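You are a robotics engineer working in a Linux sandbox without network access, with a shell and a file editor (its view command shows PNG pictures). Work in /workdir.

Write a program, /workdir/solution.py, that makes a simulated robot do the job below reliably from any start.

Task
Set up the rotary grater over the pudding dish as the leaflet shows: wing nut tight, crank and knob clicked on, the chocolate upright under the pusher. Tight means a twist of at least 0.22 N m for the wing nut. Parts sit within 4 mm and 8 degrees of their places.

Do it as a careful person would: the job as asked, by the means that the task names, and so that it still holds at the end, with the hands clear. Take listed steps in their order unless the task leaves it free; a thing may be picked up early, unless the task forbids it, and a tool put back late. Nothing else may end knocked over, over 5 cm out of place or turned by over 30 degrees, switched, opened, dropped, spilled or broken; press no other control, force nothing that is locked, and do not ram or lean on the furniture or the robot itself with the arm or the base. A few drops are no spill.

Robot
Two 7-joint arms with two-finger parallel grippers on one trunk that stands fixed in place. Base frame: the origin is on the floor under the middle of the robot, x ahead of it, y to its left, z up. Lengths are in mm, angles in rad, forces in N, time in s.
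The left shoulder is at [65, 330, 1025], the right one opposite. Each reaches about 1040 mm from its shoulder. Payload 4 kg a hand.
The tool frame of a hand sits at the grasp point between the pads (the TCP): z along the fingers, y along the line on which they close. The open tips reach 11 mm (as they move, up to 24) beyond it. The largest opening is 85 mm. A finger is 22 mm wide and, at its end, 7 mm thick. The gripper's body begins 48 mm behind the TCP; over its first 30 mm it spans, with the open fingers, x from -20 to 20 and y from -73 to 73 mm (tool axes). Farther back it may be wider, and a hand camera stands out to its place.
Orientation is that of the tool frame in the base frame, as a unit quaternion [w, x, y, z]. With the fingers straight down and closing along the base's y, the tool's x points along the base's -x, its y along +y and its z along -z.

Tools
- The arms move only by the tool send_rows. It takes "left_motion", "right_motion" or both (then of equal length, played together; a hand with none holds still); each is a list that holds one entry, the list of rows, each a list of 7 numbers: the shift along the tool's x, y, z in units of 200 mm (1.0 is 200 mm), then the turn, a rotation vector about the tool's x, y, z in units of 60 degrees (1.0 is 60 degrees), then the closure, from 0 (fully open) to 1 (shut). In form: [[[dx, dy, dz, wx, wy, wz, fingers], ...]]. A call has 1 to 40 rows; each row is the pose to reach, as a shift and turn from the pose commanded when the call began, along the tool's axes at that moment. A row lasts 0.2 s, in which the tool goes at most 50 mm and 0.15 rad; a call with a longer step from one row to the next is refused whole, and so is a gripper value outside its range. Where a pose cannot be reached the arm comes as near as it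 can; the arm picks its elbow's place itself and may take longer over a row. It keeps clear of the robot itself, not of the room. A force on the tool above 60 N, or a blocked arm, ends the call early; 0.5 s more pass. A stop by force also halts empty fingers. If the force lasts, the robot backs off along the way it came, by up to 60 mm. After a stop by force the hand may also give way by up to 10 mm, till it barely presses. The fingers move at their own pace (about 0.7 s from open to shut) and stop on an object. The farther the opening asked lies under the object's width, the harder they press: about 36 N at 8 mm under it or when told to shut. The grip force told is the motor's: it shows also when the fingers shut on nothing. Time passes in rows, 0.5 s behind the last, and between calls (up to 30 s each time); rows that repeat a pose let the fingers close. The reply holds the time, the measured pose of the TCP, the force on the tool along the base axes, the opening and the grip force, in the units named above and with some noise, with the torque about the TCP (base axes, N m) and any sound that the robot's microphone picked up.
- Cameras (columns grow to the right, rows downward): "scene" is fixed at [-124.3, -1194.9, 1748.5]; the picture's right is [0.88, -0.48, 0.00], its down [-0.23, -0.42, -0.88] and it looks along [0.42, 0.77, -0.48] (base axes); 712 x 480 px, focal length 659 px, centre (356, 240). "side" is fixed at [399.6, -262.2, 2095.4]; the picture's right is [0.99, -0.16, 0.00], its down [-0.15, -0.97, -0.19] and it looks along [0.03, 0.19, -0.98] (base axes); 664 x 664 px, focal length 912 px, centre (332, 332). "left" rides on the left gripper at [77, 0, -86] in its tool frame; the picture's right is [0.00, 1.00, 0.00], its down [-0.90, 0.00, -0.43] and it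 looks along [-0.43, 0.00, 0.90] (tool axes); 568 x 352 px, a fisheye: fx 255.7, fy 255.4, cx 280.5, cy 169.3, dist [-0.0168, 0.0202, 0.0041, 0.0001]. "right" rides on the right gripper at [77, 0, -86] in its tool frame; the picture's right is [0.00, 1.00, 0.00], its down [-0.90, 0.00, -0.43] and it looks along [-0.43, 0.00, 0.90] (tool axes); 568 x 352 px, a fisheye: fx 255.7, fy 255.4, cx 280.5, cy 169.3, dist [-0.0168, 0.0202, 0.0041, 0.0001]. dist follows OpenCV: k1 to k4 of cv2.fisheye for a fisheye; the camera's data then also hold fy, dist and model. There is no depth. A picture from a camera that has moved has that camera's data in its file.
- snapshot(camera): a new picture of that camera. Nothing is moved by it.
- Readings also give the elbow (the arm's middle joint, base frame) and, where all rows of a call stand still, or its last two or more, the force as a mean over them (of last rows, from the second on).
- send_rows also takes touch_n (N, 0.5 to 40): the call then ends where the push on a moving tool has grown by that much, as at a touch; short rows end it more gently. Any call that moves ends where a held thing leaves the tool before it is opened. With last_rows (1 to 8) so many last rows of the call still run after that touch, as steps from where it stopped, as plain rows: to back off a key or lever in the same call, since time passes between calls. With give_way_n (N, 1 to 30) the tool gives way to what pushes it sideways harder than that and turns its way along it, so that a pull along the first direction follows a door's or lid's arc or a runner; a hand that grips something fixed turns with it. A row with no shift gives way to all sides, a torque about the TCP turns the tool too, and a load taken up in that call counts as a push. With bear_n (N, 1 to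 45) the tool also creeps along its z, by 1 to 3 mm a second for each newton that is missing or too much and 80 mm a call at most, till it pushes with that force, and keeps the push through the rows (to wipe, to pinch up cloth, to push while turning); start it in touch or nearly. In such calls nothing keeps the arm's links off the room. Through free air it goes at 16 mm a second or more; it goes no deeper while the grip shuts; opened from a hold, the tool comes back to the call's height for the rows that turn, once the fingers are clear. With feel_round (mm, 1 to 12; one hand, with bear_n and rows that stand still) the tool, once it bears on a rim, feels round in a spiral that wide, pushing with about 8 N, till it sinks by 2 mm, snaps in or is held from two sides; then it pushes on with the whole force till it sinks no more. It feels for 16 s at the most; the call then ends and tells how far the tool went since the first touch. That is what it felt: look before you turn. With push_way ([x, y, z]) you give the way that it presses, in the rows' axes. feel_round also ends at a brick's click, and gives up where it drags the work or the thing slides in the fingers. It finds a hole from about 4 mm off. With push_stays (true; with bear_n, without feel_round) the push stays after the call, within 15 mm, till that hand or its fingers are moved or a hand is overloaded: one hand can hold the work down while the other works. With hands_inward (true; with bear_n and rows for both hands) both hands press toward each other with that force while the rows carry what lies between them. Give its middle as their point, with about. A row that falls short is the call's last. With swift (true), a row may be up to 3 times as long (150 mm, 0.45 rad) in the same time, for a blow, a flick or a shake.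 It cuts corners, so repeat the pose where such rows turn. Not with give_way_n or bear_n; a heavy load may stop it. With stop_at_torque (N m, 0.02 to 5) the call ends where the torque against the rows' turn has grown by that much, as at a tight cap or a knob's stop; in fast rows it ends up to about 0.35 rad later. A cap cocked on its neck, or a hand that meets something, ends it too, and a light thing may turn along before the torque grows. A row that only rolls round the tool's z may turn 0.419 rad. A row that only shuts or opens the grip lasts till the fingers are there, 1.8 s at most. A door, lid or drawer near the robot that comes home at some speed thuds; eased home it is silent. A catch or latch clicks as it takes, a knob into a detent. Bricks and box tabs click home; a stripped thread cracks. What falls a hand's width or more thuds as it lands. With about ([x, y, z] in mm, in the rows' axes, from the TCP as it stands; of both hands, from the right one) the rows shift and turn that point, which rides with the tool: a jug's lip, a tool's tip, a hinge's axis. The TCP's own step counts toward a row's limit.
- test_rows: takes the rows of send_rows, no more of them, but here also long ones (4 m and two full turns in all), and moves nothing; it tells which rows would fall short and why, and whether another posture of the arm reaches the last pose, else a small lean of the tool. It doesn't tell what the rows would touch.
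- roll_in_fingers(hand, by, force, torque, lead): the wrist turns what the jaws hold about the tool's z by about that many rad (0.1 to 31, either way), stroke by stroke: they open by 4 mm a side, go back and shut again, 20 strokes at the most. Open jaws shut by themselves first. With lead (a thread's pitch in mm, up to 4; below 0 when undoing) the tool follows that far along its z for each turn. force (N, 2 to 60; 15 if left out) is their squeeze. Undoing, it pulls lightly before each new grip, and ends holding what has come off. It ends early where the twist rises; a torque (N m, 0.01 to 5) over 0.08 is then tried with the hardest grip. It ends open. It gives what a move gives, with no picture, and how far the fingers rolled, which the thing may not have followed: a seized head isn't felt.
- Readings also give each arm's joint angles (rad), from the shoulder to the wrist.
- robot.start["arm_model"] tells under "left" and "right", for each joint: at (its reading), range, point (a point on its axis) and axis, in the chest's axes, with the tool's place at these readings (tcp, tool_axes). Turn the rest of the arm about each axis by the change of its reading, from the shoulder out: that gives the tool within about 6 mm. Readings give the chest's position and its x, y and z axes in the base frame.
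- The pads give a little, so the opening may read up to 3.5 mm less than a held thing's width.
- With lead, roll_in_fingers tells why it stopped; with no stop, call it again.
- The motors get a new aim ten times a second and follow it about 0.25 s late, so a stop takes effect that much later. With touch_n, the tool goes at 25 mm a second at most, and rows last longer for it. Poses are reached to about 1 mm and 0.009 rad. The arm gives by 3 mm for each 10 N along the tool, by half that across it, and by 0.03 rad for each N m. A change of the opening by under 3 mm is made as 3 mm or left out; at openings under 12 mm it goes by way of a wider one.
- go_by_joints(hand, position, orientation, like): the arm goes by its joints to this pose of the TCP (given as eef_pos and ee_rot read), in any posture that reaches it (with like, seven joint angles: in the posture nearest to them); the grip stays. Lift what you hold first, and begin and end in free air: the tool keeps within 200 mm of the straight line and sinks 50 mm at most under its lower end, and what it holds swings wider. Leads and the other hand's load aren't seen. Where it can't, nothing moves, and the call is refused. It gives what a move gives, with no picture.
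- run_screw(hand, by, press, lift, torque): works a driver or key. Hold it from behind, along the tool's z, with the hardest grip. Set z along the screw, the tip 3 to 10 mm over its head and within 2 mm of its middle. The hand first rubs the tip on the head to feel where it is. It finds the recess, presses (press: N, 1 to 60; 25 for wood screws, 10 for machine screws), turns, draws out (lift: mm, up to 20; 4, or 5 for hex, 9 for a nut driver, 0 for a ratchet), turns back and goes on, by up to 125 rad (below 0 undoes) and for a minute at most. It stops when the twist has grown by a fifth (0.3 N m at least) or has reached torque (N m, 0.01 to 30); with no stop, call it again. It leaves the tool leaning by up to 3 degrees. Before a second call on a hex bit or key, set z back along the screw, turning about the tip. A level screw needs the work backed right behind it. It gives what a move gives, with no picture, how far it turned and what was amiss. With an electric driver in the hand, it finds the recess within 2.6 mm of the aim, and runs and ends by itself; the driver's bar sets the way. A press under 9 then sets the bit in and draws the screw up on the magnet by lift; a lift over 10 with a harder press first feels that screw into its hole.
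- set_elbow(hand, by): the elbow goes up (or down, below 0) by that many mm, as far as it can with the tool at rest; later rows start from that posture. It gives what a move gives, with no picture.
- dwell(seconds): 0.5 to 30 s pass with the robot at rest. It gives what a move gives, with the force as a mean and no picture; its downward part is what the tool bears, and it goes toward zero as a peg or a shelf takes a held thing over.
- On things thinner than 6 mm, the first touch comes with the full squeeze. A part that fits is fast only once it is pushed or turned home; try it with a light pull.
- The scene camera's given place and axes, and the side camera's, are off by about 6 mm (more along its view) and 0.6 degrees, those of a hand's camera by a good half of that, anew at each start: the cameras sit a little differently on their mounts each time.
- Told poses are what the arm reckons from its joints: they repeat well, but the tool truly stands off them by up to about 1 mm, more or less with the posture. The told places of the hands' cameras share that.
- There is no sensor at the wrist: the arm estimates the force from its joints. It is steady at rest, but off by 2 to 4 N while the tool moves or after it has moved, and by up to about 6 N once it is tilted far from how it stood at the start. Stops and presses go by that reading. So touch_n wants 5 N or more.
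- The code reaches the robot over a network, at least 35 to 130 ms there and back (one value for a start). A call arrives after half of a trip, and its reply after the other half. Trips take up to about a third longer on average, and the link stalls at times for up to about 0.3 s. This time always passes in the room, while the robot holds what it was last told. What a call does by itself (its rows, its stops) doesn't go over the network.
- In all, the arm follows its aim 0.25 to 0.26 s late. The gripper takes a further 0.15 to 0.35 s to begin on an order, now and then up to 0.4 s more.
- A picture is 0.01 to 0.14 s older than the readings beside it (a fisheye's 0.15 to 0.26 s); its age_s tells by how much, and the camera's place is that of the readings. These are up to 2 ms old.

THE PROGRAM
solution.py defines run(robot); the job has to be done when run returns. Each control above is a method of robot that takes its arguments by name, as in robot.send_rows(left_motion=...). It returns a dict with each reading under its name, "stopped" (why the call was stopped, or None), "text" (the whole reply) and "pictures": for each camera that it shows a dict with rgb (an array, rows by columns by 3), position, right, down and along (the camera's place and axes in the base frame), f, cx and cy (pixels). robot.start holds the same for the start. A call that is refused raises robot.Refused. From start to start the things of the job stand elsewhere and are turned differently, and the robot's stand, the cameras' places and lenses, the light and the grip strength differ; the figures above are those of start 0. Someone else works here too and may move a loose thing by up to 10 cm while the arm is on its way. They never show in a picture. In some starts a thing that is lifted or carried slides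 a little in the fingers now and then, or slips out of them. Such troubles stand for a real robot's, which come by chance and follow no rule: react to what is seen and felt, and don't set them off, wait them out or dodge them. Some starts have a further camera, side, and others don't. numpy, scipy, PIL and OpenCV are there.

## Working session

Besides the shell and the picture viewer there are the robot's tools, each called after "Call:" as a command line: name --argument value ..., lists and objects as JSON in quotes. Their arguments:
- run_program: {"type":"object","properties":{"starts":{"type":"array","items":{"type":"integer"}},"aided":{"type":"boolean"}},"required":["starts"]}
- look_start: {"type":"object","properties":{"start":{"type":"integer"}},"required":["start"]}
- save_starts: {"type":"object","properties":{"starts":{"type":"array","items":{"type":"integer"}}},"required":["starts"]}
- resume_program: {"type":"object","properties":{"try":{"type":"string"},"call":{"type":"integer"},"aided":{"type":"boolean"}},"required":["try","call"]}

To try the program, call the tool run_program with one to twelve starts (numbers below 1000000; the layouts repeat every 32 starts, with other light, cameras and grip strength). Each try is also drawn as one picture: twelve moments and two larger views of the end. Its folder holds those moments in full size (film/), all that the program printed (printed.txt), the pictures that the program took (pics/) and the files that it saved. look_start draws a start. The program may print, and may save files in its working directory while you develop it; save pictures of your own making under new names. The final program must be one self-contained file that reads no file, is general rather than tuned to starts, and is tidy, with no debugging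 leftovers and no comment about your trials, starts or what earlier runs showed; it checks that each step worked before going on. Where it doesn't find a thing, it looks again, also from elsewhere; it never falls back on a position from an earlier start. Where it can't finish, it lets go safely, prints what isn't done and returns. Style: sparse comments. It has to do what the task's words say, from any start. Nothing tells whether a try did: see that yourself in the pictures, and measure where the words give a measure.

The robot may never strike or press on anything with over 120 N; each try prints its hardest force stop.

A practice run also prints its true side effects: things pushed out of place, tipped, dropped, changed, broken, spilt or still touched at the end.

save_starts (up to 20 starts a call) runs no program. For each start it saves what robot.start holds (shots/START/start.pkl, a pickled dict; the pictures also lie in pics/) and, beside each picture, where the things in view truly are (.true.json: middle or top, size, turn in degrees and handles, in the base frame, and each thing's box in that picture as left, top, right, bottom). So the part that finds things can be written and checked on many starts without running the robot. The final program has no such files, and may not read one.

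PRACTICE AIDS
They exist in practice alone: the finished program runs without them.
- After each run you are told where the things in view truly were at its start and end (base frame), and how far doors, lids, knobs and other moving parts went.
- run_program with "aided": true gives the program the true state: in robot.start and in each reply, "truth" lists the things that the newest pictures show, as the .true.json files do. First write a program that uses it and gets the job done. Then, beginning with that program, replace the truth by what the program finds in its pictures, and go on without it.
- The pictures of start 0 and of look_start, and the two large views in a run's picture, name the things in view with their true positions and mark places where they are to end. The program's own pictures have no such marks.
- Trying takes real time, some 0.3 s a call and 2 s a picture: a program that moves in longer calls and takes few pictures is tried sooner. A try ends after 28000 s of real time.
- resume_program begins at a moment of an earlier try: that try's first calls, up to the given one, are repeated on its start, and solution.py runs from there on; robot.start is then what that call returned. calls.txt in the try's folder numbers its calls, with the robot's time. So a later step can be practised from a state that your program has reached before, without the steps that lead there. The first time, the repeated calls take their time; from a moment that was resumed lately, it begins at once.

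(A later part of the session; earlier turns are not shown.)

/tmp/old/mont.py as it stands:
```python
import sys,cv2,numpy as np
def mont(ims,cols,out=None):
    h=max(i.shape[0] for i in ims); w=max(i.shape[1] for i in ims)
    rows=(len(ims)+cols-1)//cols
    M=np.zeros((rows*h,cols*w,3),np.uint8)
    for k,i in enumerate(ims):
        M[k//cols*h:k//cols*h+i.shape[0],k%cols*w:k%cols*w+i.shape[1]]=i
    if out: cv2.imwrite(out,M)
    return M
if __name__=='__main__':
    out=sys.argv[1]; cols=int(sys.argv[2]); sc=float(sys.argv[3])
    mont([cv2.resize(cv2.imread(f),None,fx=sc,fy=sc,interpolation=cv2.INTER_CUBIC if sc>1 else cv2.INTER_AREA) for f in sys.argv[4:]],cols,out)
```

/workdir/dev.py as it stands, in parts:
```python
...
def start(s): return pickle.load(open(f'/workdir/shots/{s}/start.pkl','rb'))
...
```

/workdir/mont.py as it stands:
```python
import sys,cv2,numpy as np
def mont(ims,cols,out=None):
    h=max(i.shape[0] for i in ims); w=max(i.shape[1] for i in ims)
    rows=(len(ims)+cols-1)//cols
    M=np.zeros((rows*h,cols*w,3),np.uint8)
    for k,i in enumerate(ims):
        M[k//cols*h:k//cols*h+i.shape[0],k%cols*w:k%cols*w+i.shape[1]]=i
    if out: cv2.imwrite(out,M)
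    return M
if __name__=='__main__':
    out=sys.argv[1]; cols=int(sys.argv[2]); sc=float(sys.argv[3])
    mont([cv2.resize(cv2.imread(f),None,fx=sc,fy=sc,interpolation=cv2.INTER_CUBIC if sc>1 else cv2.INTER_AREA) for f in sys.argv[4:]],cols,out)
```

```bash
cd /workdir; grep -n "^def \|^class \|    def " solution.py | sed -n 1,260p | tr '\n' ' ' | cut -c1-9000
```

```text
17:def vec(*v): 21:def unit(v): 25:def rot(v): 29:def rotvec(R): 33:def pose(p=(0, 0, 0), R=None): 41:def shift(x=0, y=0, z=0): 45:def turn(axis, degrees): 49:def inv(T): 53:def apply(T, P): 57:def moved(T, d): 61:def heading(v): 65:def angle(a, b): 69:def wrap(degrees, period=360): 73:def gap(A, B): 80:class Mesh: 83:    def __init__(self, tris, edges, normals): 86:    def __add__(self, other): 89:    def at(self, T): 93:def circle(r, n=24): 98:def rect(w, d, r=0): 106:def loft(*levels): 121:def lathe(*profile, n=24): 125:def box(w, d, z0, z1, r=0): 129:def rim(r, z, n=24): 137:def hidden(P, tris, eye, slack=0.7): 154:class View: 157:    def __init__(self, pic, mount=None, screen=None): 169:    def T(self): 172:    def pixels(self, C): 185:    def project(self, P): 188:    def shows(self, uv, margin=4): 197:    def behind_hand(self): 203:    def blind(self, points): 210:    def sees(self, uv, blind=None): 214:    def sample(self, image, uv): 218:    def edge_points(self, mesh, T, screens=(), step=2.5): 247:    def find_edges(self, uv, normal, reach, span): 273:def base_fittings(): 278:def housing_mesh(): 286:def nut_mesh(): 292:def crank_mesh(): 297:def hopper_mesh(): 318:def surface_points(mesh, spacing=4): 334:def spins(n): 345:def rests(name): 360:def cloud(at): 364:def scene(at): 374:def tip_reach(opening): 379:def hand_boxes(opening): 393:def hand_screen(opening): 399:def finger_mesh(): 409:def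 hand_clearance(T, opening, points): 422:def hand_corners(opening): 434:def share(match): 438:def nudge(d): 443:def fit(views, mesh, T0, spread, frame=None, screens=None, reaches=WIDE, focus=np.inf): 450:    def place(x): 466:        def residual(x): 487:def camera_mount(pictures): 500:def camera_lean(views, at): 512:def plane(xs, ys, z): 516:def find_hob(views): 532:def level_edges(name, k): 547:class Scan: 551:    def __init__(self, views, low, high, known): 567:    def guesses(self, name, k, height): 585:def centre(name, T): 589:def apart(name, A, B): 594:def top_under(name, T): 598:def over_plate(P, at, margin=0): 604:def settled(name, T, at): 611:def resting(name, T, top=COUNTER): 626:def right_colour(views, name, T, at): 645:def brownness(channels, darkest=1): 650:def stands(name, T, at): 658:def overlap(name, T, at): 671:def plausible(views, name, T, at): 675:def screens(views, name, T, at): 690:def refit(views, name, T, at, spread=ON_COUNTER, reaches=FINE): 694:def polish(views, name, match, at, spread=ON_COUNTER): 703:def search(scan, views, name, at, way, ruled_out, tries): 718:def propped(name, T, at): 727:def how_it_lies(views, name, spot, at): 749:def spin(axis, angles): 753:def euler_zyz(R, sign): 758:class Chain: 761:    def __init__(self, model, chest): 776:    def forward(self, Q): 788:    def inverse(self, T, swivels, signs=((1, 1), (-1, 1), (1, -1), (-1, -1))): 809:    def drift(self, q, poses): 821:    def within_reach(self, T): 824:    def slack(self, Q): 829:def quaternion(T): 834:def read_pose(reply, side): 841:def region(*planes): 846:def kitchen(corner): 848:    def at(x, y, z=0): 851:    def block(x, y0, y1, z): 866:def room_gap(room, P): 875:def line_of_balls(a, b, radius, n): 882:def hand_balls(opening, load=None): 895:def arm_balls(chain, Q,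 hand): 904:def ball_gap(C, balls): 908:class Space: 911:    def __init__(self, chain, hand, room, balls, points): 916:    def room_of(self, C, r): 921:    def room_round(self, Q, count=None): 926:    def clearance(self, Q): 932:    def hand_room(self, poses, spare=0): 937:    def postures(self, T, count=None): 949:    def link_room(self, T, now): 956:    def elbow_room(self, now, poses): 961:    def thread(self, stages, now): 976:    def open_between(self, a, b, margin): 980:    def route(self, a, b): 984:            def margin(Q): 993:    def explore(self, a, b, margin, rng): 996:        def grow(tree, goal, most): 1012:        def branch(tree, k): 1026:    def shorten(self, path, margin, rng): 1043:class Trouble(Exception): 1047:class NoWay(Trouble): 1051:class Lost(Exception): 1055:def between(A, B, s): 1059:class Arm: 1060:    def __init__(self, cell, side): 1067:    def read(self, key): 1076:    def rows(self, poses): 1080:    def follow(self, poses, **options): 1090:    def move(self, T, step=25, rest=1, **options): 1096:    def slide(self, d, **options): 1099:    def go(self, T, **options): 1105:    def open_to(self, opening, T=None): 1109:    def hop(self, q, T=None, splits=2): 1121:    def mishap(self, reply): 1128:    def check(self, reply): 1132:    def view(self, reply): 1135:    def look(self): 1142:def across(heading, height): 1146:def endwise(height): 1188:def pinches(name, T): 1196:def earlier(name): 1200:def later(name): 1204:def seat_of(name, at, loose): 1209:def landed(name, seat): 1214:def seat_goals(name, at, loose): 1224:def pinch(frame, tilt, width, room): 1236:def lean(T): 1240:def awkward(T, free): 1245:def upward(T): 1249:def way_in(T, out): 1253:class Planner: 1256:    def __init__(self, cell, name, at, holder=None, mounted=()): 1263:    def room_for(self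, poses, opening): 1273:    def picks(self, G, width): 1287:    def places(self, held, width, goals): 1294:    def open_to_part(self, goal): 1298:    def grips(self): 1308:    def options(self, goals): 1319:    def carry(self, space, pick, held, goal, long_way): 1344:    def stage(self, arm, T): 1350:    def best(self, goals, also=None, effort=120): 1376:def in_the_way(plan, at): 1387:def disc(middle, radius): 1391:def swept(plan): 1398:def wrench(base, swing, tilt): 1403:def backing(drum): 1418:def aimed(spot, yaw, down, distance): 1424:class Cell: 1427:    def __init__(self, robot): 1434:    def call(self, name, **given): 1443:    def walls(self): 1446:    def other(self, arm): 1449:    def over_counter(self, P, margin=0): 1453:    def on_counter(self, x, y, z=0): 1456:    def obstacles(self): 1461:    def space(self, arm, points=None, hand=None, alone=False): 1471:    def travel(self, arm, T, posture=None): 1488:    def parked(self, arm): 1491:    def park(self, arm): 1502:    def withdraw(self, arm): 1510:            def room(way): 1520:    def viewpoint(self, arm, spot, yaw, down, distance): 1534:    def look_at(self, arm, spot, yaw, down, distance): 1542:    def survey(self, arm, stops): 1547:    def look_closely(self, spot, yaw=0, down=70): 1567:class Watch(Cell): 1568:    def __init__(self, robot): 1573:    def assembly(self): 1576:    def aloft(self, name): 1579:    def known(self): 1583:    def put(self, name, T): 1591:    def note_rest(self): 1597:    def calibrate(self, arm, views): 1605:    def remount(self, arm, views, mount): 1610:    def find_counter(self): 1619:    def get_bearings(self): 1638:    def recognise(self, views, names, any_way=False): 1656:    def right_way_round(self, views, T): 1663:    def check_find(self, name): 1668:    def examine(self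, name): 1680:    def find_missing(self): 1695:    def locate(self, view, name): 1708:    def locate_assembly(self, view, focus): 1716:        def near(T): 1729:    def locate_in_hand(self, view, arm): 1755:    def locate_crank(self, view): 1761:        def contrast(T): 1777:    def chute_filled(self, view): 1785:    def measure_chocolate(self, views): 1802:    def locate_wings(self, view): 1809:    def watch(self, view): 1824:class Handler(Watch): 1825:    def holder(self, name): 1828:    def take(self, plan): 1855:    def fetch(self, plan): 1865:    def let_go(self, arm): 1871:    def lower(self, arm): 1879:    def set_down(self, plan): 1891:    def free_spots(self, name, keep_clear): 1904:    def lay_anew(self, name, suits, keep_clear=()): 1935:class Strategy(Handler): 1936:    def __init__(self, robot): 1940:    def foreseen(self, name, at): 1944:    def seat_plan(self, name, at=None): 1951:    def seat_cost(self, name, at): 1955:    def backing_pose(self, arm, at, plan=None): 1971:    def aside(self, name, keep_clear=()): 1975:    def shut_in(self, name): 1977:        def ways(at): 1987:    def make_way(self, name): 1994:    def clear_round(self, name): 2001:    def next_move(self, name): 2024:    def set_aside(self, name, keep_clear=()): 2028:    def stuck(self, name): 2042:class Wrench: 2045:    def __init__(self, arm, base, tilt): 2050:    def swing(self): 2054:    def pried(self): 2058:    def twist(self): 2063:    def at(self, swing): 2066:    def swings(self, to, step): 2069:    def way(self, to): 2072:    def grip(self, swing): 2077:    def drive(self, to, piece): 2088:    def lag(self, expected): 2094:    def release(self): 2101:    def holds_again(self, end): 2110:class Job(Strategy): 2111:    def __init__(self, robot): 2115:    def aim(self, plan, own_turn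): 2135:    def insert(self, arm, seat, aside): 2142:        def short(): 2157:    def back_drum(self, arm, plan=None, short=0): 2169:    def leave_drum(self, arm): 2173:    def push_drum_home(self, views): 2188:    def click_on(self, arm, way): 2193:        def push(hand): 2196:        def press(steps): 2213:    def seat(self, plan): 
```

```bash
cd /workdir; sed -n 1059,1104p solution.py; sed -n 1456,1532p solution.py; sed -n 1824,1934p solution.py; sed -n 2425,2504p solution.py
```

```text
class Arm:
    def __init__(self, cell, side):
        self.cell, self.side = cell, side
        self.chain = Chain(cell.reply["arm_model"][side], vec(*cell.reply["chest position"]))
        self.mount = np.eye(4)
        self.closure = float(np.clip(1 - self.opening / 85, 0, 1))
        self.holds = self.held = self.width = None

    def read(self, key):
        return np.array(self.cell.reply[f"{self.side}_{key}"], float)

    T = property(lambda self: read_pose(self.cell.reply, self.side))
    q = property(lambda self: self.read("joint angles"))
    force = property(lambda self: self.read("contact_force"))
    moment = property(lambda self: self.read("moment"))
    opening = property(lambda self: float(self.read("opening")))

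    def rows(self, poses):
        steps = [inv(self.T) @ T for T in poses]
        return [[[*(D[:3, 3] / 200).tolist(), *(rotvec(D) / np.radians(60)).tolist(), self.closure] for D in steps]]

    def follow(self, poses, **options):
        """Through these poses, a row each; more rows where a step is too long for one."""
        path = []
        for A, B in zip([self.T, *poses], poses):
            far, turned = gap(A, B)
            n = int(max(far / 45, turned / 8.2)) + 1
            path += [between(A, B, k / n) for k in range(1, n + 1)]
        reply = self.cell.call("send_rows", **{self.side + "_motion": self.rows(path[:40])}, **options)
        return reply if len(path) <= 40 or self.mishap(reply) else self.follow(path[40:], **options)

    def move(self, T, step=25, rest=1, **options):
        """Straight to T, `step` mm a row."""
        far, turned = gap(self.T, T)
        n = int(max(far / step, turned / 7)) + 1
        return self.follow([between(self.T, T, k / n) for k in range(1, n + 1)] + [T] * rest, **options)

    def slide(self, d, **options):
        return self.move(moved(self.T, d), **options)

    def go(self, T, **options):
        before, reply = self.T, self.move(T, **options)
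        if "leant on" in reply["text"]:
            self.move(before)
        self.check(reply)

    def obstacles(self):
        if not self.at:
            return np.array([self.on_counter(x, y, 130) for x in range(-40, 300, 15) for y in range(0, 525, 15)])
        return cloud({name: T for name, T in self.at.items() if name not in (self.right.holds, self.left.holds)})

    def space(self, arm, points=None, hand=None, alone=False):
        other = self.other(arm)
        balls = line_of_balls(other.chain.shoulder - 280 * EZ, other.chain.shoulder, 70, 6)
        if not alone:
            C, r = arm_balls(other.chain, other.q, hand_balls(other.opening))
            balls = np.r_[np.c_[C[0], r], balls]
        if hand is None:
            hand = hand_balls(arm.opening, apply(arm.held, CLOUD[arm.holds]) if arm.holds else None)
        return Space(arm.chain, hand, self.room, balls, self.obstacles() if points is None else points)

    def travel(self, arm, T, posture=None):
        """Round all obstacles to the tool pose T; the way is planned anew from where the arm strays from it."""
        space = self.space(arm)
        if posture is None:
            Q, cost = space.postures(T, 14)
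            if not len(Q):
                raise Trouble(f"the {arm.side} arm can't reach its goal")
            posture = Q[(cost + 2 * np.linalg.norm(Q - arm.q, axis=1)).argmin()]
        for _ in range(5):
            path = space.route(arm.q, posture)
            if path is None:
                break
            stops = [q for a, b in zip(path, path[1:]) for q in np.linspace(a, b, int(np.abs(b - a)[:6].max() / 0.8) + 2)[1:]]
            if all(map(arm.hop, stops[:-1])) and arm.hop(posture, T) or max(gap(arm.T, T)) < 3:
                return
        raise NoWay(f"the {arm.side} arm finds no free way")

    def parked(self, arm):
        return gap(arm.T, PARKED[arm.side])[0] < 10

    def park(self, arm):
        other = self.other(arm)
        try:
            if not self.parked(arm):
                self.travel(arm, PARKED[arm.side])
        except NoWay:
            if self.parked(other) or other.holds:
                raise
            for each in (other, arm):
                self.travel(each, PARKED[each.side])

    def withdraw(self, arm):
        """Out from among the things, by the straight ways that leave hand and arm most room."""
        points, space = self.obstacles(), self.space(arm)
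        for _ in range(4):
            T = arm.T
            if space.hand_room(T) > 14 and T[2, 3] > COUNTER + 65 and space.link_room(T, arm.q) > 8:
                return

            def room(way):
                poses = [moved(T, d * way) for d in (4, 10, 20, 35)]
                close = sum(min(hand_clearance(A, round(arm.opening), points), 9) for A in poses)
                links = space.link_room(poses[-1], arm.q)
                return 2 * close + space.hand_room(poses[-1]) / 2 + 5 * way[2] + min(links, 25) / 2 + 6 * min(links - 10, 0)

            back, ahead = -T[:3, 2], unit(T[:3, 2] * vec(1, 1, 0))
            ways = [unit(way) for way in (back, EZ, back + EZ, back + T[:3, 0], back - T[:3, 0], EZ + ahead / 2, EZ - EY / 2)]
            arm.move(moved(T, 35 * max(ways, key=room)), step=10, touch_n=15)

    def viewpoint(self, arm, spot, yaw, down, distance):
        """(cost, tool pose, posture) from which the arm sees the spot about as asked, with nothing in between."""
        space, options = self.space(arm), [(np.inf, None, None)]
        for turned, steeper, farther in product(range(-180, 180, 30), (0, -20, 20), (0, 50)):
            T = aimed(spot, yaw + turned, down + steeper, distance + farther)
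            sight = spot + np.arange(45, 140, 10)[:, None] * unit((T @ EYE)[:3, 3] - spot)
            cost = abs(turned) / 8 + abs(steeper) / 4 + farther / 10
            cost += 30 * (distance < 250 and space.things.query(sight)[0].min() < 15)
            if cost < min(o[0] for o in options) and T[2, 3] > COUNTER + 50 and space.hand_room(T) > 15:
                Q, effort = space.postures(T)
                effort = cost + effort + np.linalg.norm(Q - arm.q, axis=1)
                options += [(c, T, q) for c, q in zip(effort, Q)]
        return min(options, key=lambda o: o[0])
class Handler(Watch):
    def holder(self, name):
        return next((arm for arm in self.arms if arm.holds == name), None)

    def take(self, plan):
        arm, name = plan.arm, plan.name
        self.park(self.other(arm))
        arm.open_to(plan.width + PLAY * (2 if self.aloft(name) else 1))  # up in the neck it may lean any way
        self.travel(arm, plan.poses[0], plan.postures[1])
        arm.go(moved(plan.pick, HOVER * EZ))
        view, before = arm.look(), self.at[name]
        if not self.aloft(name):
            self.locate(view, name)
        self.watch(view)
        if self.missing:
            raise Trouble(f"the {' and the '.join(sorted(self.missing))} can't be seen where expected")
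        alike = spins(360) if len(SPINS[name]) > 4 else SPINS[name]
        pick = min((self.at[name] @ S @ inv(before) @ plan.pick for S in alike), key=lambda T: gap(T, plan.pick)[1])
        far, turned = gap(pick, plan.pick)
        if far > 7 or turned > 12:
            raise Trouble(f"the {name} lies otherwise than thought")
        self.missing.add(name)
        arm.go(moved(pick, 35 * EZ), touch_n=12)
        arm.go(pick, step=4, touch_n=10)
        arm.open_to(0)
        if not -4.5 < arm.opening - plan.width < 3:
            raise Trouble(f"the fingers have missed the {name}")
        self.missing.discard(name)
        arm.holds, arm.held, arm.width = name, inv(arm.T) @ pick @ plan.held, arm.opening
        arm.go(moved(arm.T, 25 * EZ), step=8)

    def fetch(self, plan):
        """Bring the part before its goal."""
        arm = self.busy = plan.arm
        if not arm.holds:
            self.take(plan)
        self.park(self.other(arm))
        for T, q in zip(plan.poses, plan.postures[1:]):
            if not arm.hop(q, T):
                arm.go(T)

    def let_go(self, arm):
        arm.holds, width = None, arm.opening
        for wider in (3.5, PLAY - 2):
            arm.open_to(min(85, width + wider))
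        self.withdraw(arm)

    def lower(self, arm):
        """Straight down until the held part stands, and leave it there."""
        name = arm.holds
        height = apply(self.at[name], CLOUD[name])[:, 2].min() - COUNTER
        if not arm.slide(-max(height - 8, 0) * EZ, step=5, touch_n=8)["stopped"]:
            arm.slide(-(min(height, 8) + 4) * EZ, step=1.5, touch_n=6)
        self.let_go(arm)

    def set_down(self, plan):
        arm, name = plan.arm, plan.name
        turned_over = name != "knob" and abs(plan.goal.pose[2, 2] - self.at[name][2, 2]) > 0.4
        self.fetch(plan)
        self.locate_in_hand(arm.look(), arm)
        T = moved(plan.goal.pose @ inv(arm.held), plan.goal.out)
        if any(Planner(self, name, self.at).places(arm.held, plan.width, [plan.goal])):
            arm.go(T, step=8, touch_n=12)
        self.lower(arm)
        self.at[name] = resting(name, self.at[name])
        self.examine(name) if turned_over else self.locate(arm.look(), name)

    def free_spots(self, name, keep_clear):
        """Places on the counter, well apart, where the part can stand; the roomiest and handiest first."""
        P = plane(np.arange(0, 260, 15), np.arange(30, 480, 15), 0).reshape(-1, 3) + self.on_counter(0, 0)
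        taken = np.r_[cloud({k: T for k, T in self.at.items() if k != name}), np.reshape(keep_clear, (-1, 3))]
        room = cKDTree(taken[:, :2]).query(P[:, :2])[0] - min(RADIUS[name], 65)
        far = np.max([np.linalg.norm((P - arm.chain.shoulder)[:, :2], axis=1) for arm in self.arms], 0)
        worth = np.minimum(room, 40) - 0.03 * np.linalg.norm(P - centre(name, self.at[name]), axis=1) - 0.15 * np.maximum(far - 600, 0)
        spots = []
        for k in np.argsort(-worth):
            if room[k] > 6 and all(np.linalg.norm(P[k] - spot) > 70 for spot in spots):
                spots.append(P[k])
        return spots[:5]

    def lay_anew(self, name, suits, keep_clear=()):
        """A plan that lays the part elsewhere so that it suits what comes next; `suits` gives the cost of that."""
        planner, seat, options = Planner(self, name, self.at, self.holder(name)), seat_of(name, self.at, self.loose), []
        others = cKDTree(cloud({k: T for k, T in self.at.items() if k != name}))
        for k, rest in list(enumerate(rests(name)))[name == "drum":1 if name == "dish" else None]:
            unusual = 0 if k == 0 and name != "knob" else 60 + centre(name, rest)[2]
            if k and name in ("housing", "crank", "nut") and angle(rest[2, :3], self.at[name][2, :3]) < 10:
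                unusual = 20
            for rank, spot in enumerate(self.free_spots(name, keep_clear)):
                for S in spins(8)[:max(1, 8 // len(SPINS[name])) if abs(rest[2, 2]) > 0.99 else 8]:
                    T = pose(spot) @ S @ rest
                    P = apply(T, CLOUD[name][::4])
                    if self.over_counter(P).all() and others.query(P, distance_upper_bound=6)[0].min() > 5:
                        options.append((unusual + 22 * rank + apart(name, T, seat)[1] / 2, T))
        best, weighed = None, 0
        for _, T in sorted(options, key=lambda option: option[0])[:80]:
            plan = planner.best([Goal(T @ A, 25 * EZ, 0) for A in ALIKE[name]], effort=20)
            if plan and (best is None or plan.cost + 10 < best.cost):
                plan, weighed = plan._replace(cost=plan.cost + suits(self.at | {name: T})), weighed + 1
                if plan.cost < (best.cost if best else np.inf):
                    best = plan
            if best and best.cost < 50 + 4 * weighed:
                break
        return best


# ---------------------------------------------------------------- deciding what to move next

EASY = 40


    def find_again(self, name):
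        name = "chocolate" if name == "hopper" and name not in self.missing else name
        if name in self.missing and name in self.at and "base" not in self.missing and self.fell_into_seat(name):
            self.loose -= {name} - {"chocolate"}  # chocolate that has dropped in may lie any way, and comes out again
            return self.missing.discard(name)
        self.find_missing()
        if self.missing:
            raise Lost(f"can't find the {' and the '.join(sorted(self.missing))}")

    def step(self):
        """Do the next thing; false when nothing is left."""
        name = next((name for name in SEATS if name in self.loose), None)
        held = next((arm.holds for arm in self.arms if arm.holds), None)
        if not self.oriented:
            self.get_bearings()
        elif held and (held != name or "base" in self.missing):
            self.set_aside(held)
        elif self.missing and not held:
            self.find_again(name)
        elif name == "housing" and not held and abs(self.turn_needed(self.at["base"][:3, 3])) > 8:
            self.turn_base()
        elif "chocolate" in self.loose and not held and self.aloft("chocolate"):
            self.loose.add("hopper")
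            self.set_aside("hopper" if self.aloft("hopper") else "chocolate")
        elif "nut" not in self.loose and not self.tight:
            self.tighten()
        elif name:
            plan, mounts = self.next_move(name)
            self.seat(plan) if mounts else self.set_down(plan)
        else:
            return self.inspect()
        return True

    def inspect(self):
        """A last look at the whole; true if something has come loose."""
        views = self.look_closely(centre("hopper", self.at["hopper"]), 0, 65)
        for name in ("dish", "crank", "knob", "hopper", "pusher"):
            self.unseen.discard(name)
            self.confirm(name, views)
        return bool(self.loose)

    def do(self):
        troubles, troubled = Counter(), False
        while True:
            try:
                if troubled:
                    self.recover()
                troubled, self.busy = False, None
                if not self.step():
                    return
            except (Trouble, self.robot.Refused) as trouble:
                print("trying again:", trouble)
                name, troubled = next((name for name in SEATS if name in self.loose), None), True
                troubles[name] += 1
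                self.setbacks[name, self.busy] += troubles[name] > 1 or "arm" in str(trouble)
                if troubles[name] > 9:
                    raise Lost("too many things went wrong")

    def finish(self):
        """Put down what is still held, take the hands clear, and tell what isn't done."""
        for arm in self.arms if self.room else ():
            with suppress(Trouble, self.robot.Refused):
                if arm.holds:
                    self.lower(arm)
                self.recover()
                self.park(arm)
        undone = [f"the {name} isn't mounted" for name in SEATS if name in self.loose]
        undone += [f"the {name} can't be seen in its place" for name in sorted(self.unseen - self.loose)]
        undone += ["the wing nut isn't tight"] * (not self.tight)
        print("not done: " + "; ".join(undone) if undone else "the grater is set up")


def run(robot):
    job = Job(robot)
    try:
        job.do()
    except Exception as reason:
        print("giving up:", reason)
    finally:
        job.finish()
```

```bash
cd /workdir; ls runs/059_start136/film runs/059_start136/pics | tr '\n' ' '; sed -n 749,828p solution.py; sed -n 937,975p solution.py; sed -n 1253,1375p solution.py
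```

```text
runs/059_start136/film: 00_0s.png 01_18s.png 02_31s.png 03_51s.png 04_70s.png 05_110s.png 06_129s.png 07_144s.png 08_193s.png 09_254s.png 10_290s.png 11_340s.png  runs/059_start136/pics: 000_left.json 000_left.png 000_right.json 000_right.png 000_scene.json 000_scene.png 000_side.json 000_side.png 011_left.json 011_left.png 019_left.json 019_left.png 022_left.json 022_left.png 039_right.json 039_right.png 042_right.json 042_right.png 046_right.json 046_right.png 050_right.json 050_right.png 053_right.json 053_right.png 057_right.json 057_right.png 065_right.json 065_right.png 081_right.json 081_right.png 089_right.json 089_right.png 095_right.json 095_right.png 100_right.json 100_right.png 106_right.json 106_right.png 111_right.json 111_right.png 128_right.json 128_right.png def spin(axis, angles):
    return Rotation.from_rotvec(np.outer(angles, axis)).as_matrix()


def euler_zyz(R, sign):
    return np.c_[np.arctan2(sign * R[:, 1, 2], sign * R[:, 0, 2]), sign * np.arccos(np.clip(R[:, 2, 2], -1, 1)),
                 np.arctan2(sign * R[:, 2, 1], -sign * R[:, 2, 0])]


class Chain:
    """An arm's joints, reckoned from its upright zero posture."""

    def __init__(self, model, chest):
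        T, points, axes = np.eye(4), [], []
        for p, a, q in zip(model["point"], model["axis"], model["at"]):
            points.append(apply(T, p))
            axes.append(T[:3, :3] @ unit(vec(*a)))
            R = rot(-axes[-1] * q)
            T = pose(points[-1] - R @ points[-1], R) @ T
        self.points, self.axes = np.array(points) + chest, np.round(axes)
        self.tool = moved(T @ pose(model["tcp"], np.transpose(model["tool_axes"])), chest)
        self.tool[:3, :3] = np.round(self.tool[:3, :3])
        self.signs = self.axes.sum(1)
        self.limits = np.array(model["range"])
        self.shoulder = vec(*self.points[0, :2], self.points[1, 2])
        self.upper, self.fore, self.hand = np.diff([*self.points[1::2, 2], self.tool[2, 3]])

    def forward(self, Q):
        """Elbows, wrists and tool poses of the postures Q."""
        Q = np.atleast_2d(Q)
        R, t, joints = np.tile(np.eye(3), (len(Q), 1, 1)), np.zeros((len(Q), 3)), []
        for p, a, q in zip(self.points, self.axes, Q.T):
            joints.append(R @ p + t)
            R = R @ spin(a, q)
            t = joints[-1] - R @ p
        T = np.tile(np.eye(4), (len(Q), 1, 1))
        T[:, :3, :3], T[:, :3, 3] = R @ self.tool[:3, :3], R @ self.tool[:3, 3] + t
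        return joints[3], joints[5], T

    def inverse(self, T, swivels, signs=((1, 1), (-1, 1), (1, -1), (-1, -1))):
        """Postures that reach T with the elbow swung by these angles from straight up."""
        wrist = T[:3, 3] - self.hand * T[:3, 2]
        swivel = np.radians(np.tile(swivels, len(signs)))[:, None]
        s2, s6 = np.repeat(signs, len(swivels), 0).T
        aim = np.tile(wrist, (len(swivel), 1))
        for _ in range(3):
            d = np.linalg.norm(aim - self.shoulder, axis=1, keepdims=True)
            n = (aim - self.shoulder) / d
            up = unit(EZ - n * n[:, 2:])
            c = np.clip((d * d + self.upper ** 2 - self.fore ** 2) / (2 * d * self.upper), -0.9999, 0.9999)
            u = c * n + np.sqrt(1 - c * c) * (np.cos(swivel) * up + np.sin(swivel) * np.cross(n, up))
            f = unit(n * d - self.upper * u)
            y = unit(np.cross(u, f))
            last = np.stack([np.cross(y, f), y, f], 1) @ T[:3, :3] @ self.tool[:3, :3].T
            Q = np.c_[euler_zyz(np.stack([np.cross(y, u), y, u], 2), s2), np.arccos(np.clip((u * f).sum(1), -1, 1)),
                      euler_zyz(last, s6)] * self.signs
            miss = wrist - self.forward(Q)[1]
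            aim = aim + miss
        return Q[np.linalg.norm(miss, axis=1) < 6]

    def drift(self, q, poses):
        """The postures that the arm takes by itself, moving its joints least, as its tool goes through these poses."""
        Q = []
        for T in poses:
            for _ in range(3):
                misses = np.array([np.r_[(T[:3, 3] - A[:3, 3]) / 1000, rotvec(T @ inv(A))]
                                   for A in self.forward(np.r_[q[None], q + 1e-4 * np.eye(7)])[2]])
                J = (misses[0] - misses[1:]).T / 1e-4
                q = q + J.T @ np.linalg.solve(J @ J.T + 2e-4 * np.eye(6), misses[0])
            Q.append(q)
        return np.array(Q)

    def within_reach(self, T):
        return np.linalg.norm(T[..., :3, 3] - self.hand * T[..., :3, 2] - self.shoulder, axis=-1) < self.upper + self.fore - 8

    def slack(self, Q):
        """How far each posture stays from the joints' ends, rad."""
        return np.minimum(Q - self.limits[:, 0], self.limits[:, 1] - Q).min(-1)


    def postures(self, T, count=None):
        """The postures that reach T, and how awkward each is."""
        Q = self.chain.inverse(T, np.arange(-130, 131, 10))
        Q = Q[(self.chain.slack(Q) > 0.07) & (Q[:, 3] > 0.3)]
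        if not len(Q):
            return Q, np.zeros(0)
        free = self.room_round(Q, count)
        ok = (free[:, :12].min(1) > 12) & (free.min(1) > 3)
        Q, links = Q[ok], free[ok, :12].min(1)
        tight = np.c_[self.chain.slack(Q) / 0.4, (Q[:, 3] - 0.2) / 0.45, np.abs(Q[:, 5]) / 0.4, links / 50]
        return Q, 15 * (np.maximum(1 - tight, 0) ** 2).sum(1)

    def link_room(self, T, now):
        """Free room round the arm's links when the tool has gone straight to T from the posture `now`."""
        Q = self.chain.inverse(T, np.arange(-160, 161, 5))
        Q = Q[self.chain.slack(Q) > 0] if len(Q) else Q
        far = np.linalg.norm(Q - now, axis=1)
        return self.room_round(Q[far.argmin()][None], 12).min() if len(Q) and far.min() < 1 else -20

    def elbow_room(self, now, poses):
        """How far the links stay from the furniture while the tool goes through these poses in rows."""
        C, r = arm_balls(self.chain, self.chain.drift(now, poses), self.hand)
        return (room_gap(self.room, C[:, :12]) - r[:12]).min()

    def thread(self, stages, now):
        """The easiest unbroken run of postures through the stages (postures, awkwardness), and its cost."""
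        total, links = stages[0][1] + 0.7 * np.linalg.norm(stages[0][0] - now, axis=1), []
        for (before, _), (Q, cost) in zip(stages, stages[1:]):
            if not len(before) or not len(Q):
                return None, np.inf
            far = cdist(before, Q)
            options = total[:, None] + np.where(far < 1.0, 3 * far ** 2, np.inf)
            links.append(options.argmin(0))
            total = options.min(0) + cost * 3 / len(stages)
        picks = [total.argmin()]
        for link in links[::-1]:
            picks.append(link[picks[-1]])
        return [Q[k] for (Q, _), k in zip(stages, picks[::-1])], total.min()

class Planner:
    """Plans for one part among the things `at` their poses; `holder` is the arm that has it already."""

    def __init__(self, cell, name, at, holder=None, mounted=()):
        self.cell, self.name, self.start, self.holder = cell, name, at[name], holder
        self.others = cloud({k: T for k, T in at.items() if k != name})
        self.loose = cKDTree(cloud({k: T for k, T in at.items() if k != name and k in cell.loose and k not in mounted}))
        self.bare = {arm: cell.space(arm, self.others, hand_balls(50), alone=True) for arm in cell.arms}
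        self.known = {}

    def room_for(self, poses, opening):
        if not any(arm.chain.within_reach(poses[0]) for arm in self.cell.arms):
            return 0
        corners = np.array([apply(T, hand_corners(opening)[2:]) for T in poses])
        free = min(room_gap(self.cell.walls, corners).min() - 4, corners[..., 2].min() - COUNTER + 1)
        for T in poses:
            if free > 4:
                free = min(free, hand_clearance(T, opening, self.others))
        return free

    def picks(self, G, width):
        """(cost, tool pose, the part in the tool's frame) for the pinch G on each like side of the part."""
        own = apply(self.start, CLOUD[self.name])
        for S in ALIKE[self.name]:
            T = self.start @ S @ G
            if T[2, 2] > -0.3 or abs(T[2, 1]) > 0.72:
                continue
            tips = np.r_[hand_corners(width)[:2], hand_corners(width + PLAY)[:2]]
            back = max(0, COUNTER + 1.2 - apply(T, tips)[..., 2].min()) / -T[2, 2]
            T = T @ shift(z=-back)
            free = self.room_for(upward(T), width + PLAY) if back < 7 else 0
            if free > 4 and min(hand_clearance(A, width + PLAY, own) for A in upward(T)[:2]) > 3:
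                yield awkward(T, free) + back + 10 * T[2, 1] ** 2, T, inv(G @ shift(z=-round(back, 1)))

    def places(self, held, width, goals):
        for goal in goals:
            T = goal.pose @ inv(held)
            free = self.room_for(way_in(T, goal.out), width + PLAY - 3) if T[2, 2] < -0.03 else 0
            if free > 4:
                yield awkward(T, free) + goal.cost + abs(goal.shunned @ T[:3, 1]), goal

    def open_to_part(self, goal):
        swept = [apply(moved(goal.pose, s * goal.out), CLOUD[self.name]) for s in (0, 0.5, 1)]
        return self.loose.query(np.concatenate(swept), distance_upper_bound=7)[0].min() > 6

    def grips(self):
        """(cost, width, tool pose, the part in the tool's frame) for all ways to take the part."""
        if self.holder:
            return [(0, round(self.holder.opening), self.holder.T, self.holder.held)]
        return [(cost + c, width, T, held)
                for frame, width, room, cost in pinches(self.name, self.start)
                for flip in ((0, 180) if len(SPINS[self.name]) == 1 else (0,))
                for tilt in range(-170, 171, 10)
                for c, T, held in self.picks(pinch(frame @ turn(EZ, flip), tilt, width, room), width)]

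    def options(self, goals):
        goals, places, found = [goal for goal in goals if self.open_to_part(goal)], {}, []
        for cost, width, T, held in self.grips() if goals else ():
            key = (held.round(1) + 0).tobytes()
            if key not in places:
                places[key] = list(self.places(held, width, goals))
            for c, goal in places[key]:
                turned = 3 - np.trace((T @ held)[:3, :3].T @ goal.pose[:3, :3])
                found.append((cost + c + turned, width, T, held, goal))
        return sorted(found, key=lambda option: option[0])

    def carry(self, space, pick, held, goal, long_way):
        """Tool poses that lift the part, take it low across the counter and bring it before its place."""
        first, last = moved(pick @ held, 40 * EZ), moved(goal.pose, goal.out)
        spin, way = rotvec(last @ inv(first)), last[:3, 3] - first[:3, 3]
        if long_way:
            spin = spin - 2 * np.pi * unit(spin)
        lifts, found = np.arange(0, 221, 20), []
        spare = max(0, 8 - (room_gap(space.room, apply(first @ inv(held), space.hand[:, :3])) - space.hand[:, 3]).min())
        for bend in (0, 70, -70, 140, -140):
            n = int(max(np.hypot(np.linalg.norm(way), 2.3 * bend) / 70, np.linalg.norm(spin) / 0.45)) + 1
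            s = np.linspace(0, 1, 3 * n + 1)[:, None]
            track = first[:3, 3] + s * way + 4 * s * (1 - s) * bend * unit(np.cross(EZ, way))
            if bend and not self.cell.over_counter(track[1:-1], 20).all():
                continue
            line = np.array([pose(p, rot(t * spin) @ first[:3, :3]) @ inv(held) for p, t in zip(track, s)])
            grid = np.array([shift(z=h) for h in lifts]) @ line[:, None]
            free = (space.hand_room(grid, spare) > 7) & space.chain.within_reach(grid)
            stretches = [free[max(k - 3, 0):k + 4].all(0) for k in range(0, len(line), 3)]
            if all(stretch.any() for stretch in stretches):
                poses = [column[stretch.argmax()] for column, stretch in zip(grid[::3], stretches)]
                found.append((np.mean([(T @ held)[2, 3] for T in poses]) + 0.15 * abs(bend), poses + [line[-1]]))
                if found[-1][0] < track[:, 2].mean() + 35:
                    break
        return min(found, key=lambda f: f[0])[1] if found else None

    def stage(self, arm, T):
        key = arm.side, T.round(1).tobytes()
            self.known[key] = self.bare[arm].postures(T, 14)

    def best(self, goals, also=None, effort=120):
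        """The easiest plan that brings the part to one of the goals, or None."""
        best, tries = None, 0
        for cost, width, pick, held, goal in self.options(goals):
            if tries > effort or best and (cost > best.cost or tries > 10):
                break
            for arm in [self.holder] if self.holder else self.cell.arms:
                ends = [(arm.q[None], np.zeros(1)) if self.holder else self.stage(arm, pick)]
                if len(ends[0][0]):
                    ends.append(self.stage(arm, goal.pose @ inv(held)))
                if not len(ends[-1][0]) or best and cost + sum(c.min() for _, c in ends) > best.cost:
                    continue
                tries += 1
                space = self.cell.space(arm, self.others, hand_balls(width, apply(held, CLOUD[self.name])), alone=True)
                for long_way in (False, True) if gap(pick @ held, goal.pose)[1] > 100 else (False,):
                    poses = self.carry(space, pick, held, goal, long_way)
                    if poses is None:
                        continue
                    stages = [space.postures(T, 14) for T in poses[:-1]] + [self.stage(arm, poses[-1])]
                    postures, strain = space.thread([ends[0], *stages, ends[1]], arm.q)
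                    plan = Plan(cost + strain + 12 * self.cell.setbacks[self.name, arm], arm, self.name, width, held, pick, goal, poses, postures)
                    if plan.cost < (best.cost if best else np.inf) and (also is None or also(plan)):
                        best = plan
        return best
```

```bash
cd /workdir; cat > solution.py <<'EOF'
def run(robot):
    print(robot.start["text"][:1500])
EOF
sed -n 2396,2424p final_059.py; ./py mont.py 2>&1 | head -5
```

```text
        arm.go(moved(arm.T, 70 * EZ), step=10)
        self.locate_assembly(arm.look(), (self.at["base"] @ POST)[:3, 3])

    def recover(self):
        """After a mishap: give up what has slipped out, and get the empty hands clear."""
        for arm in self.arms:
            if arm.holds and arm.opening < arm.width - 5:
                self.missing.add(arm.holds)
                arm.holds = None
            if not arm.holds:
                if arm.closure > 0.99:
                    arm.open_to(min(85, arm.opening + PLAY))
                self.withdraw(arm)

    def fell_into_seat(self, name):
        before, seat = self.at[name], landed(name, seat_of(name, self.at, self.loose))
        if name in CLICKED or np.linalg.norm((centre(name, before) - centre(name, seat))[:2]) > (90 if name == "drum" else 45):
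            return False
        sight, self.at[name] = (centre(name, seat), 0, 85 if name == "chocolate" else 70), seat
        views = self.look_closely(*sight)
        if views and name == "nut":
            self.locate_wings(views[0])
        if views and name == "drum" and self.push_drum_home(views):
            views = self.look_closely(*sight)
        if self.sits(name, views):
            return True
        self.at[name] = before
        return False

Traceback (most recent call last):
  File "/workdir/mont.py", line 11, in <module>
    out=sys.argv[1]; cols=int(sys.argv[2]); sc=float(sys.argv[3])
        ~~~~~~~~^^^
IndexError: list index out of range
```

Call:
resume_program --try "059_start136" --call 119

```text
start 136: the program ran to its end; ended at 274 s after 0 calls; force stops 0; side effects: gr housing is still touched; picture: runs/060_start136/film.png
truly, at the start (base frame, mm): grater base middle [554.0, -70.0, 927.0], turned -89.0 degrees; grater housing middle [494.0, 109.0, 965.0], turned 46.0 degrees; thick washer middle [438.0, -141.0, 904.0], turned -169.0 degrees; pudding dish middle [614.0, 146.0, 918.0], turned -146.0 degrees; grater drum middle [695.0, 5.0, 929.0], turned -99.0 degrees; grater hopper middle [693.0, -99.0, 920.0], turned -100.0 degrees; chocolate chunk middle [700.0, -237.0, 915.0], turned -153.0 degrees; grater pusher middle [639.0, -265.0, 928.0], turned 107.0 degrees; wing nut middle [480.0, -197.0, 909.0], turned -76.0 degrees; grater crank middle [564.0, -233.0, 915.0], turned -13.0 degrees; crank knob middle [440.0, -70.0, 912.0], turned 110.0 degrees; drum rest middle [695.0, 8.0, 906.0], turned -90.0 degrees; top left drawer unit drawer middle [628.0, -42.0, 780.0], slid to 0.0 (shut 0.0, open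 470.0); grater leaflet middle [853.0, -40.0, 1033.0], turned -88.0 degrees
truly, at the end (base frame, mm): grater base middle [554.0, -70.0, 927.0], turned -89.0 degrees; grater housing middle [400.0, 80.0, 986.0], turned 38.0 degrees; thick washer middle [438.0, -141.0, 904.0], turned -169.0 degrees; pudding dish middle [614.0, 146.0, 918.0], turned -146.0 degrees; grater drum middle [695.0, 5.0, 929.0], turned -99.0 degrees; grater hopper middle [693.0, -99.0, 920.0], turned -100.0 degrees; chocolate chunk middle [700.0, -237.0, 915.0], turned -153.0 degrees; grater pusher middle [639.0, -265.0, 928.0], turned 107.0 degrees; wing nut middle [480.0, -197.0, 909.0], turned -76.0 degrees; grater crank middle [564.0, -233.0, 915.0], turned -13.0 degrees; crank knob middle [440.0, -70.0, 912.0], turned 110.0 degrees; fridge door middle [361.0, 531.0, 1262.0], turned to 0.0 degrees (shut 0.0, open 112.0); drum rest middle [695.0, 8.0, 906.0], turned -90.0 degrees; top left drawer unit drawer middle [628.0, -42.0, 780.0], slid to 0.0 (shut 0.0, open 470.0)
truly, parts that move: top left drawer unit drawer slides from 0 (shut) to 470 (open) mm: 0 at the start, 0 to 0 on the way, 0 at the end; oven mode dial turns from 0 (shut) to 270 (open) degrees: 0 at the start, 0 to 0 on the way, 0 at the end; second left drawer unit drawer slides from 0 (shut) to 470 (open) mm: 0 at the start, 0 to 0 on the way, 0 at the end; fridge door turns from 0 (shut) to 112 (open) degrees: 0 at the start, 0 to 0 on the way, 0 at the end; front left knob turns from 0 (shut) to 160 (open) degrees: 0 at the start, 0 to 0 on the way, 0 at the end
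clock: 274.4
left_eef_pos: [150.1, 300.0, 1150.0]
left_ee_rot: [0.001, 0.708, -0.706, 0.001]
left_contact_force: [0.0, -1.7, -1.0]
left_moment: [0.12, 0.01, -0.06]
left_opening: 85.2
left_grip_force: 0.0
left_joint angles: [0.757, -0.546, 0.138, 1.874, 0.073, 1.808, 0.946]
left_elbow: [-94.0, 484.0, 1384.9]
right_eef_pos: [337.6, 135.0, 1003.8]
right_ee_rot: [-0.116, 0.747, -0.493, 0.431]
right_contact_force: [0.7, 0.8, -5.0]
right_moment: [0.15, -0.16, -0.22]
right_opening: 40.0
right_grip_force: 29.1
right_joint angles: [1.36, 0.719, -0.234, 1.384, -2.126, -1.531, 0.103]
right_elbow: [122.9, -62.0, 1343.0]
right hand out of reach, approached as far as the arm can: row 1 (row 1: the arm would meet the other arm; short by 9.0 mm and 0.0 rad)
right joints allow a turn about the tool's z of: [3.142, -1.396]
chest position: [0.0, -0.0, 1024.8]
chest axes: [[1.0, 0.0, 0.0], [0.0, 1.0, 0.0], [0.0, 0.0, 1.0]]
```

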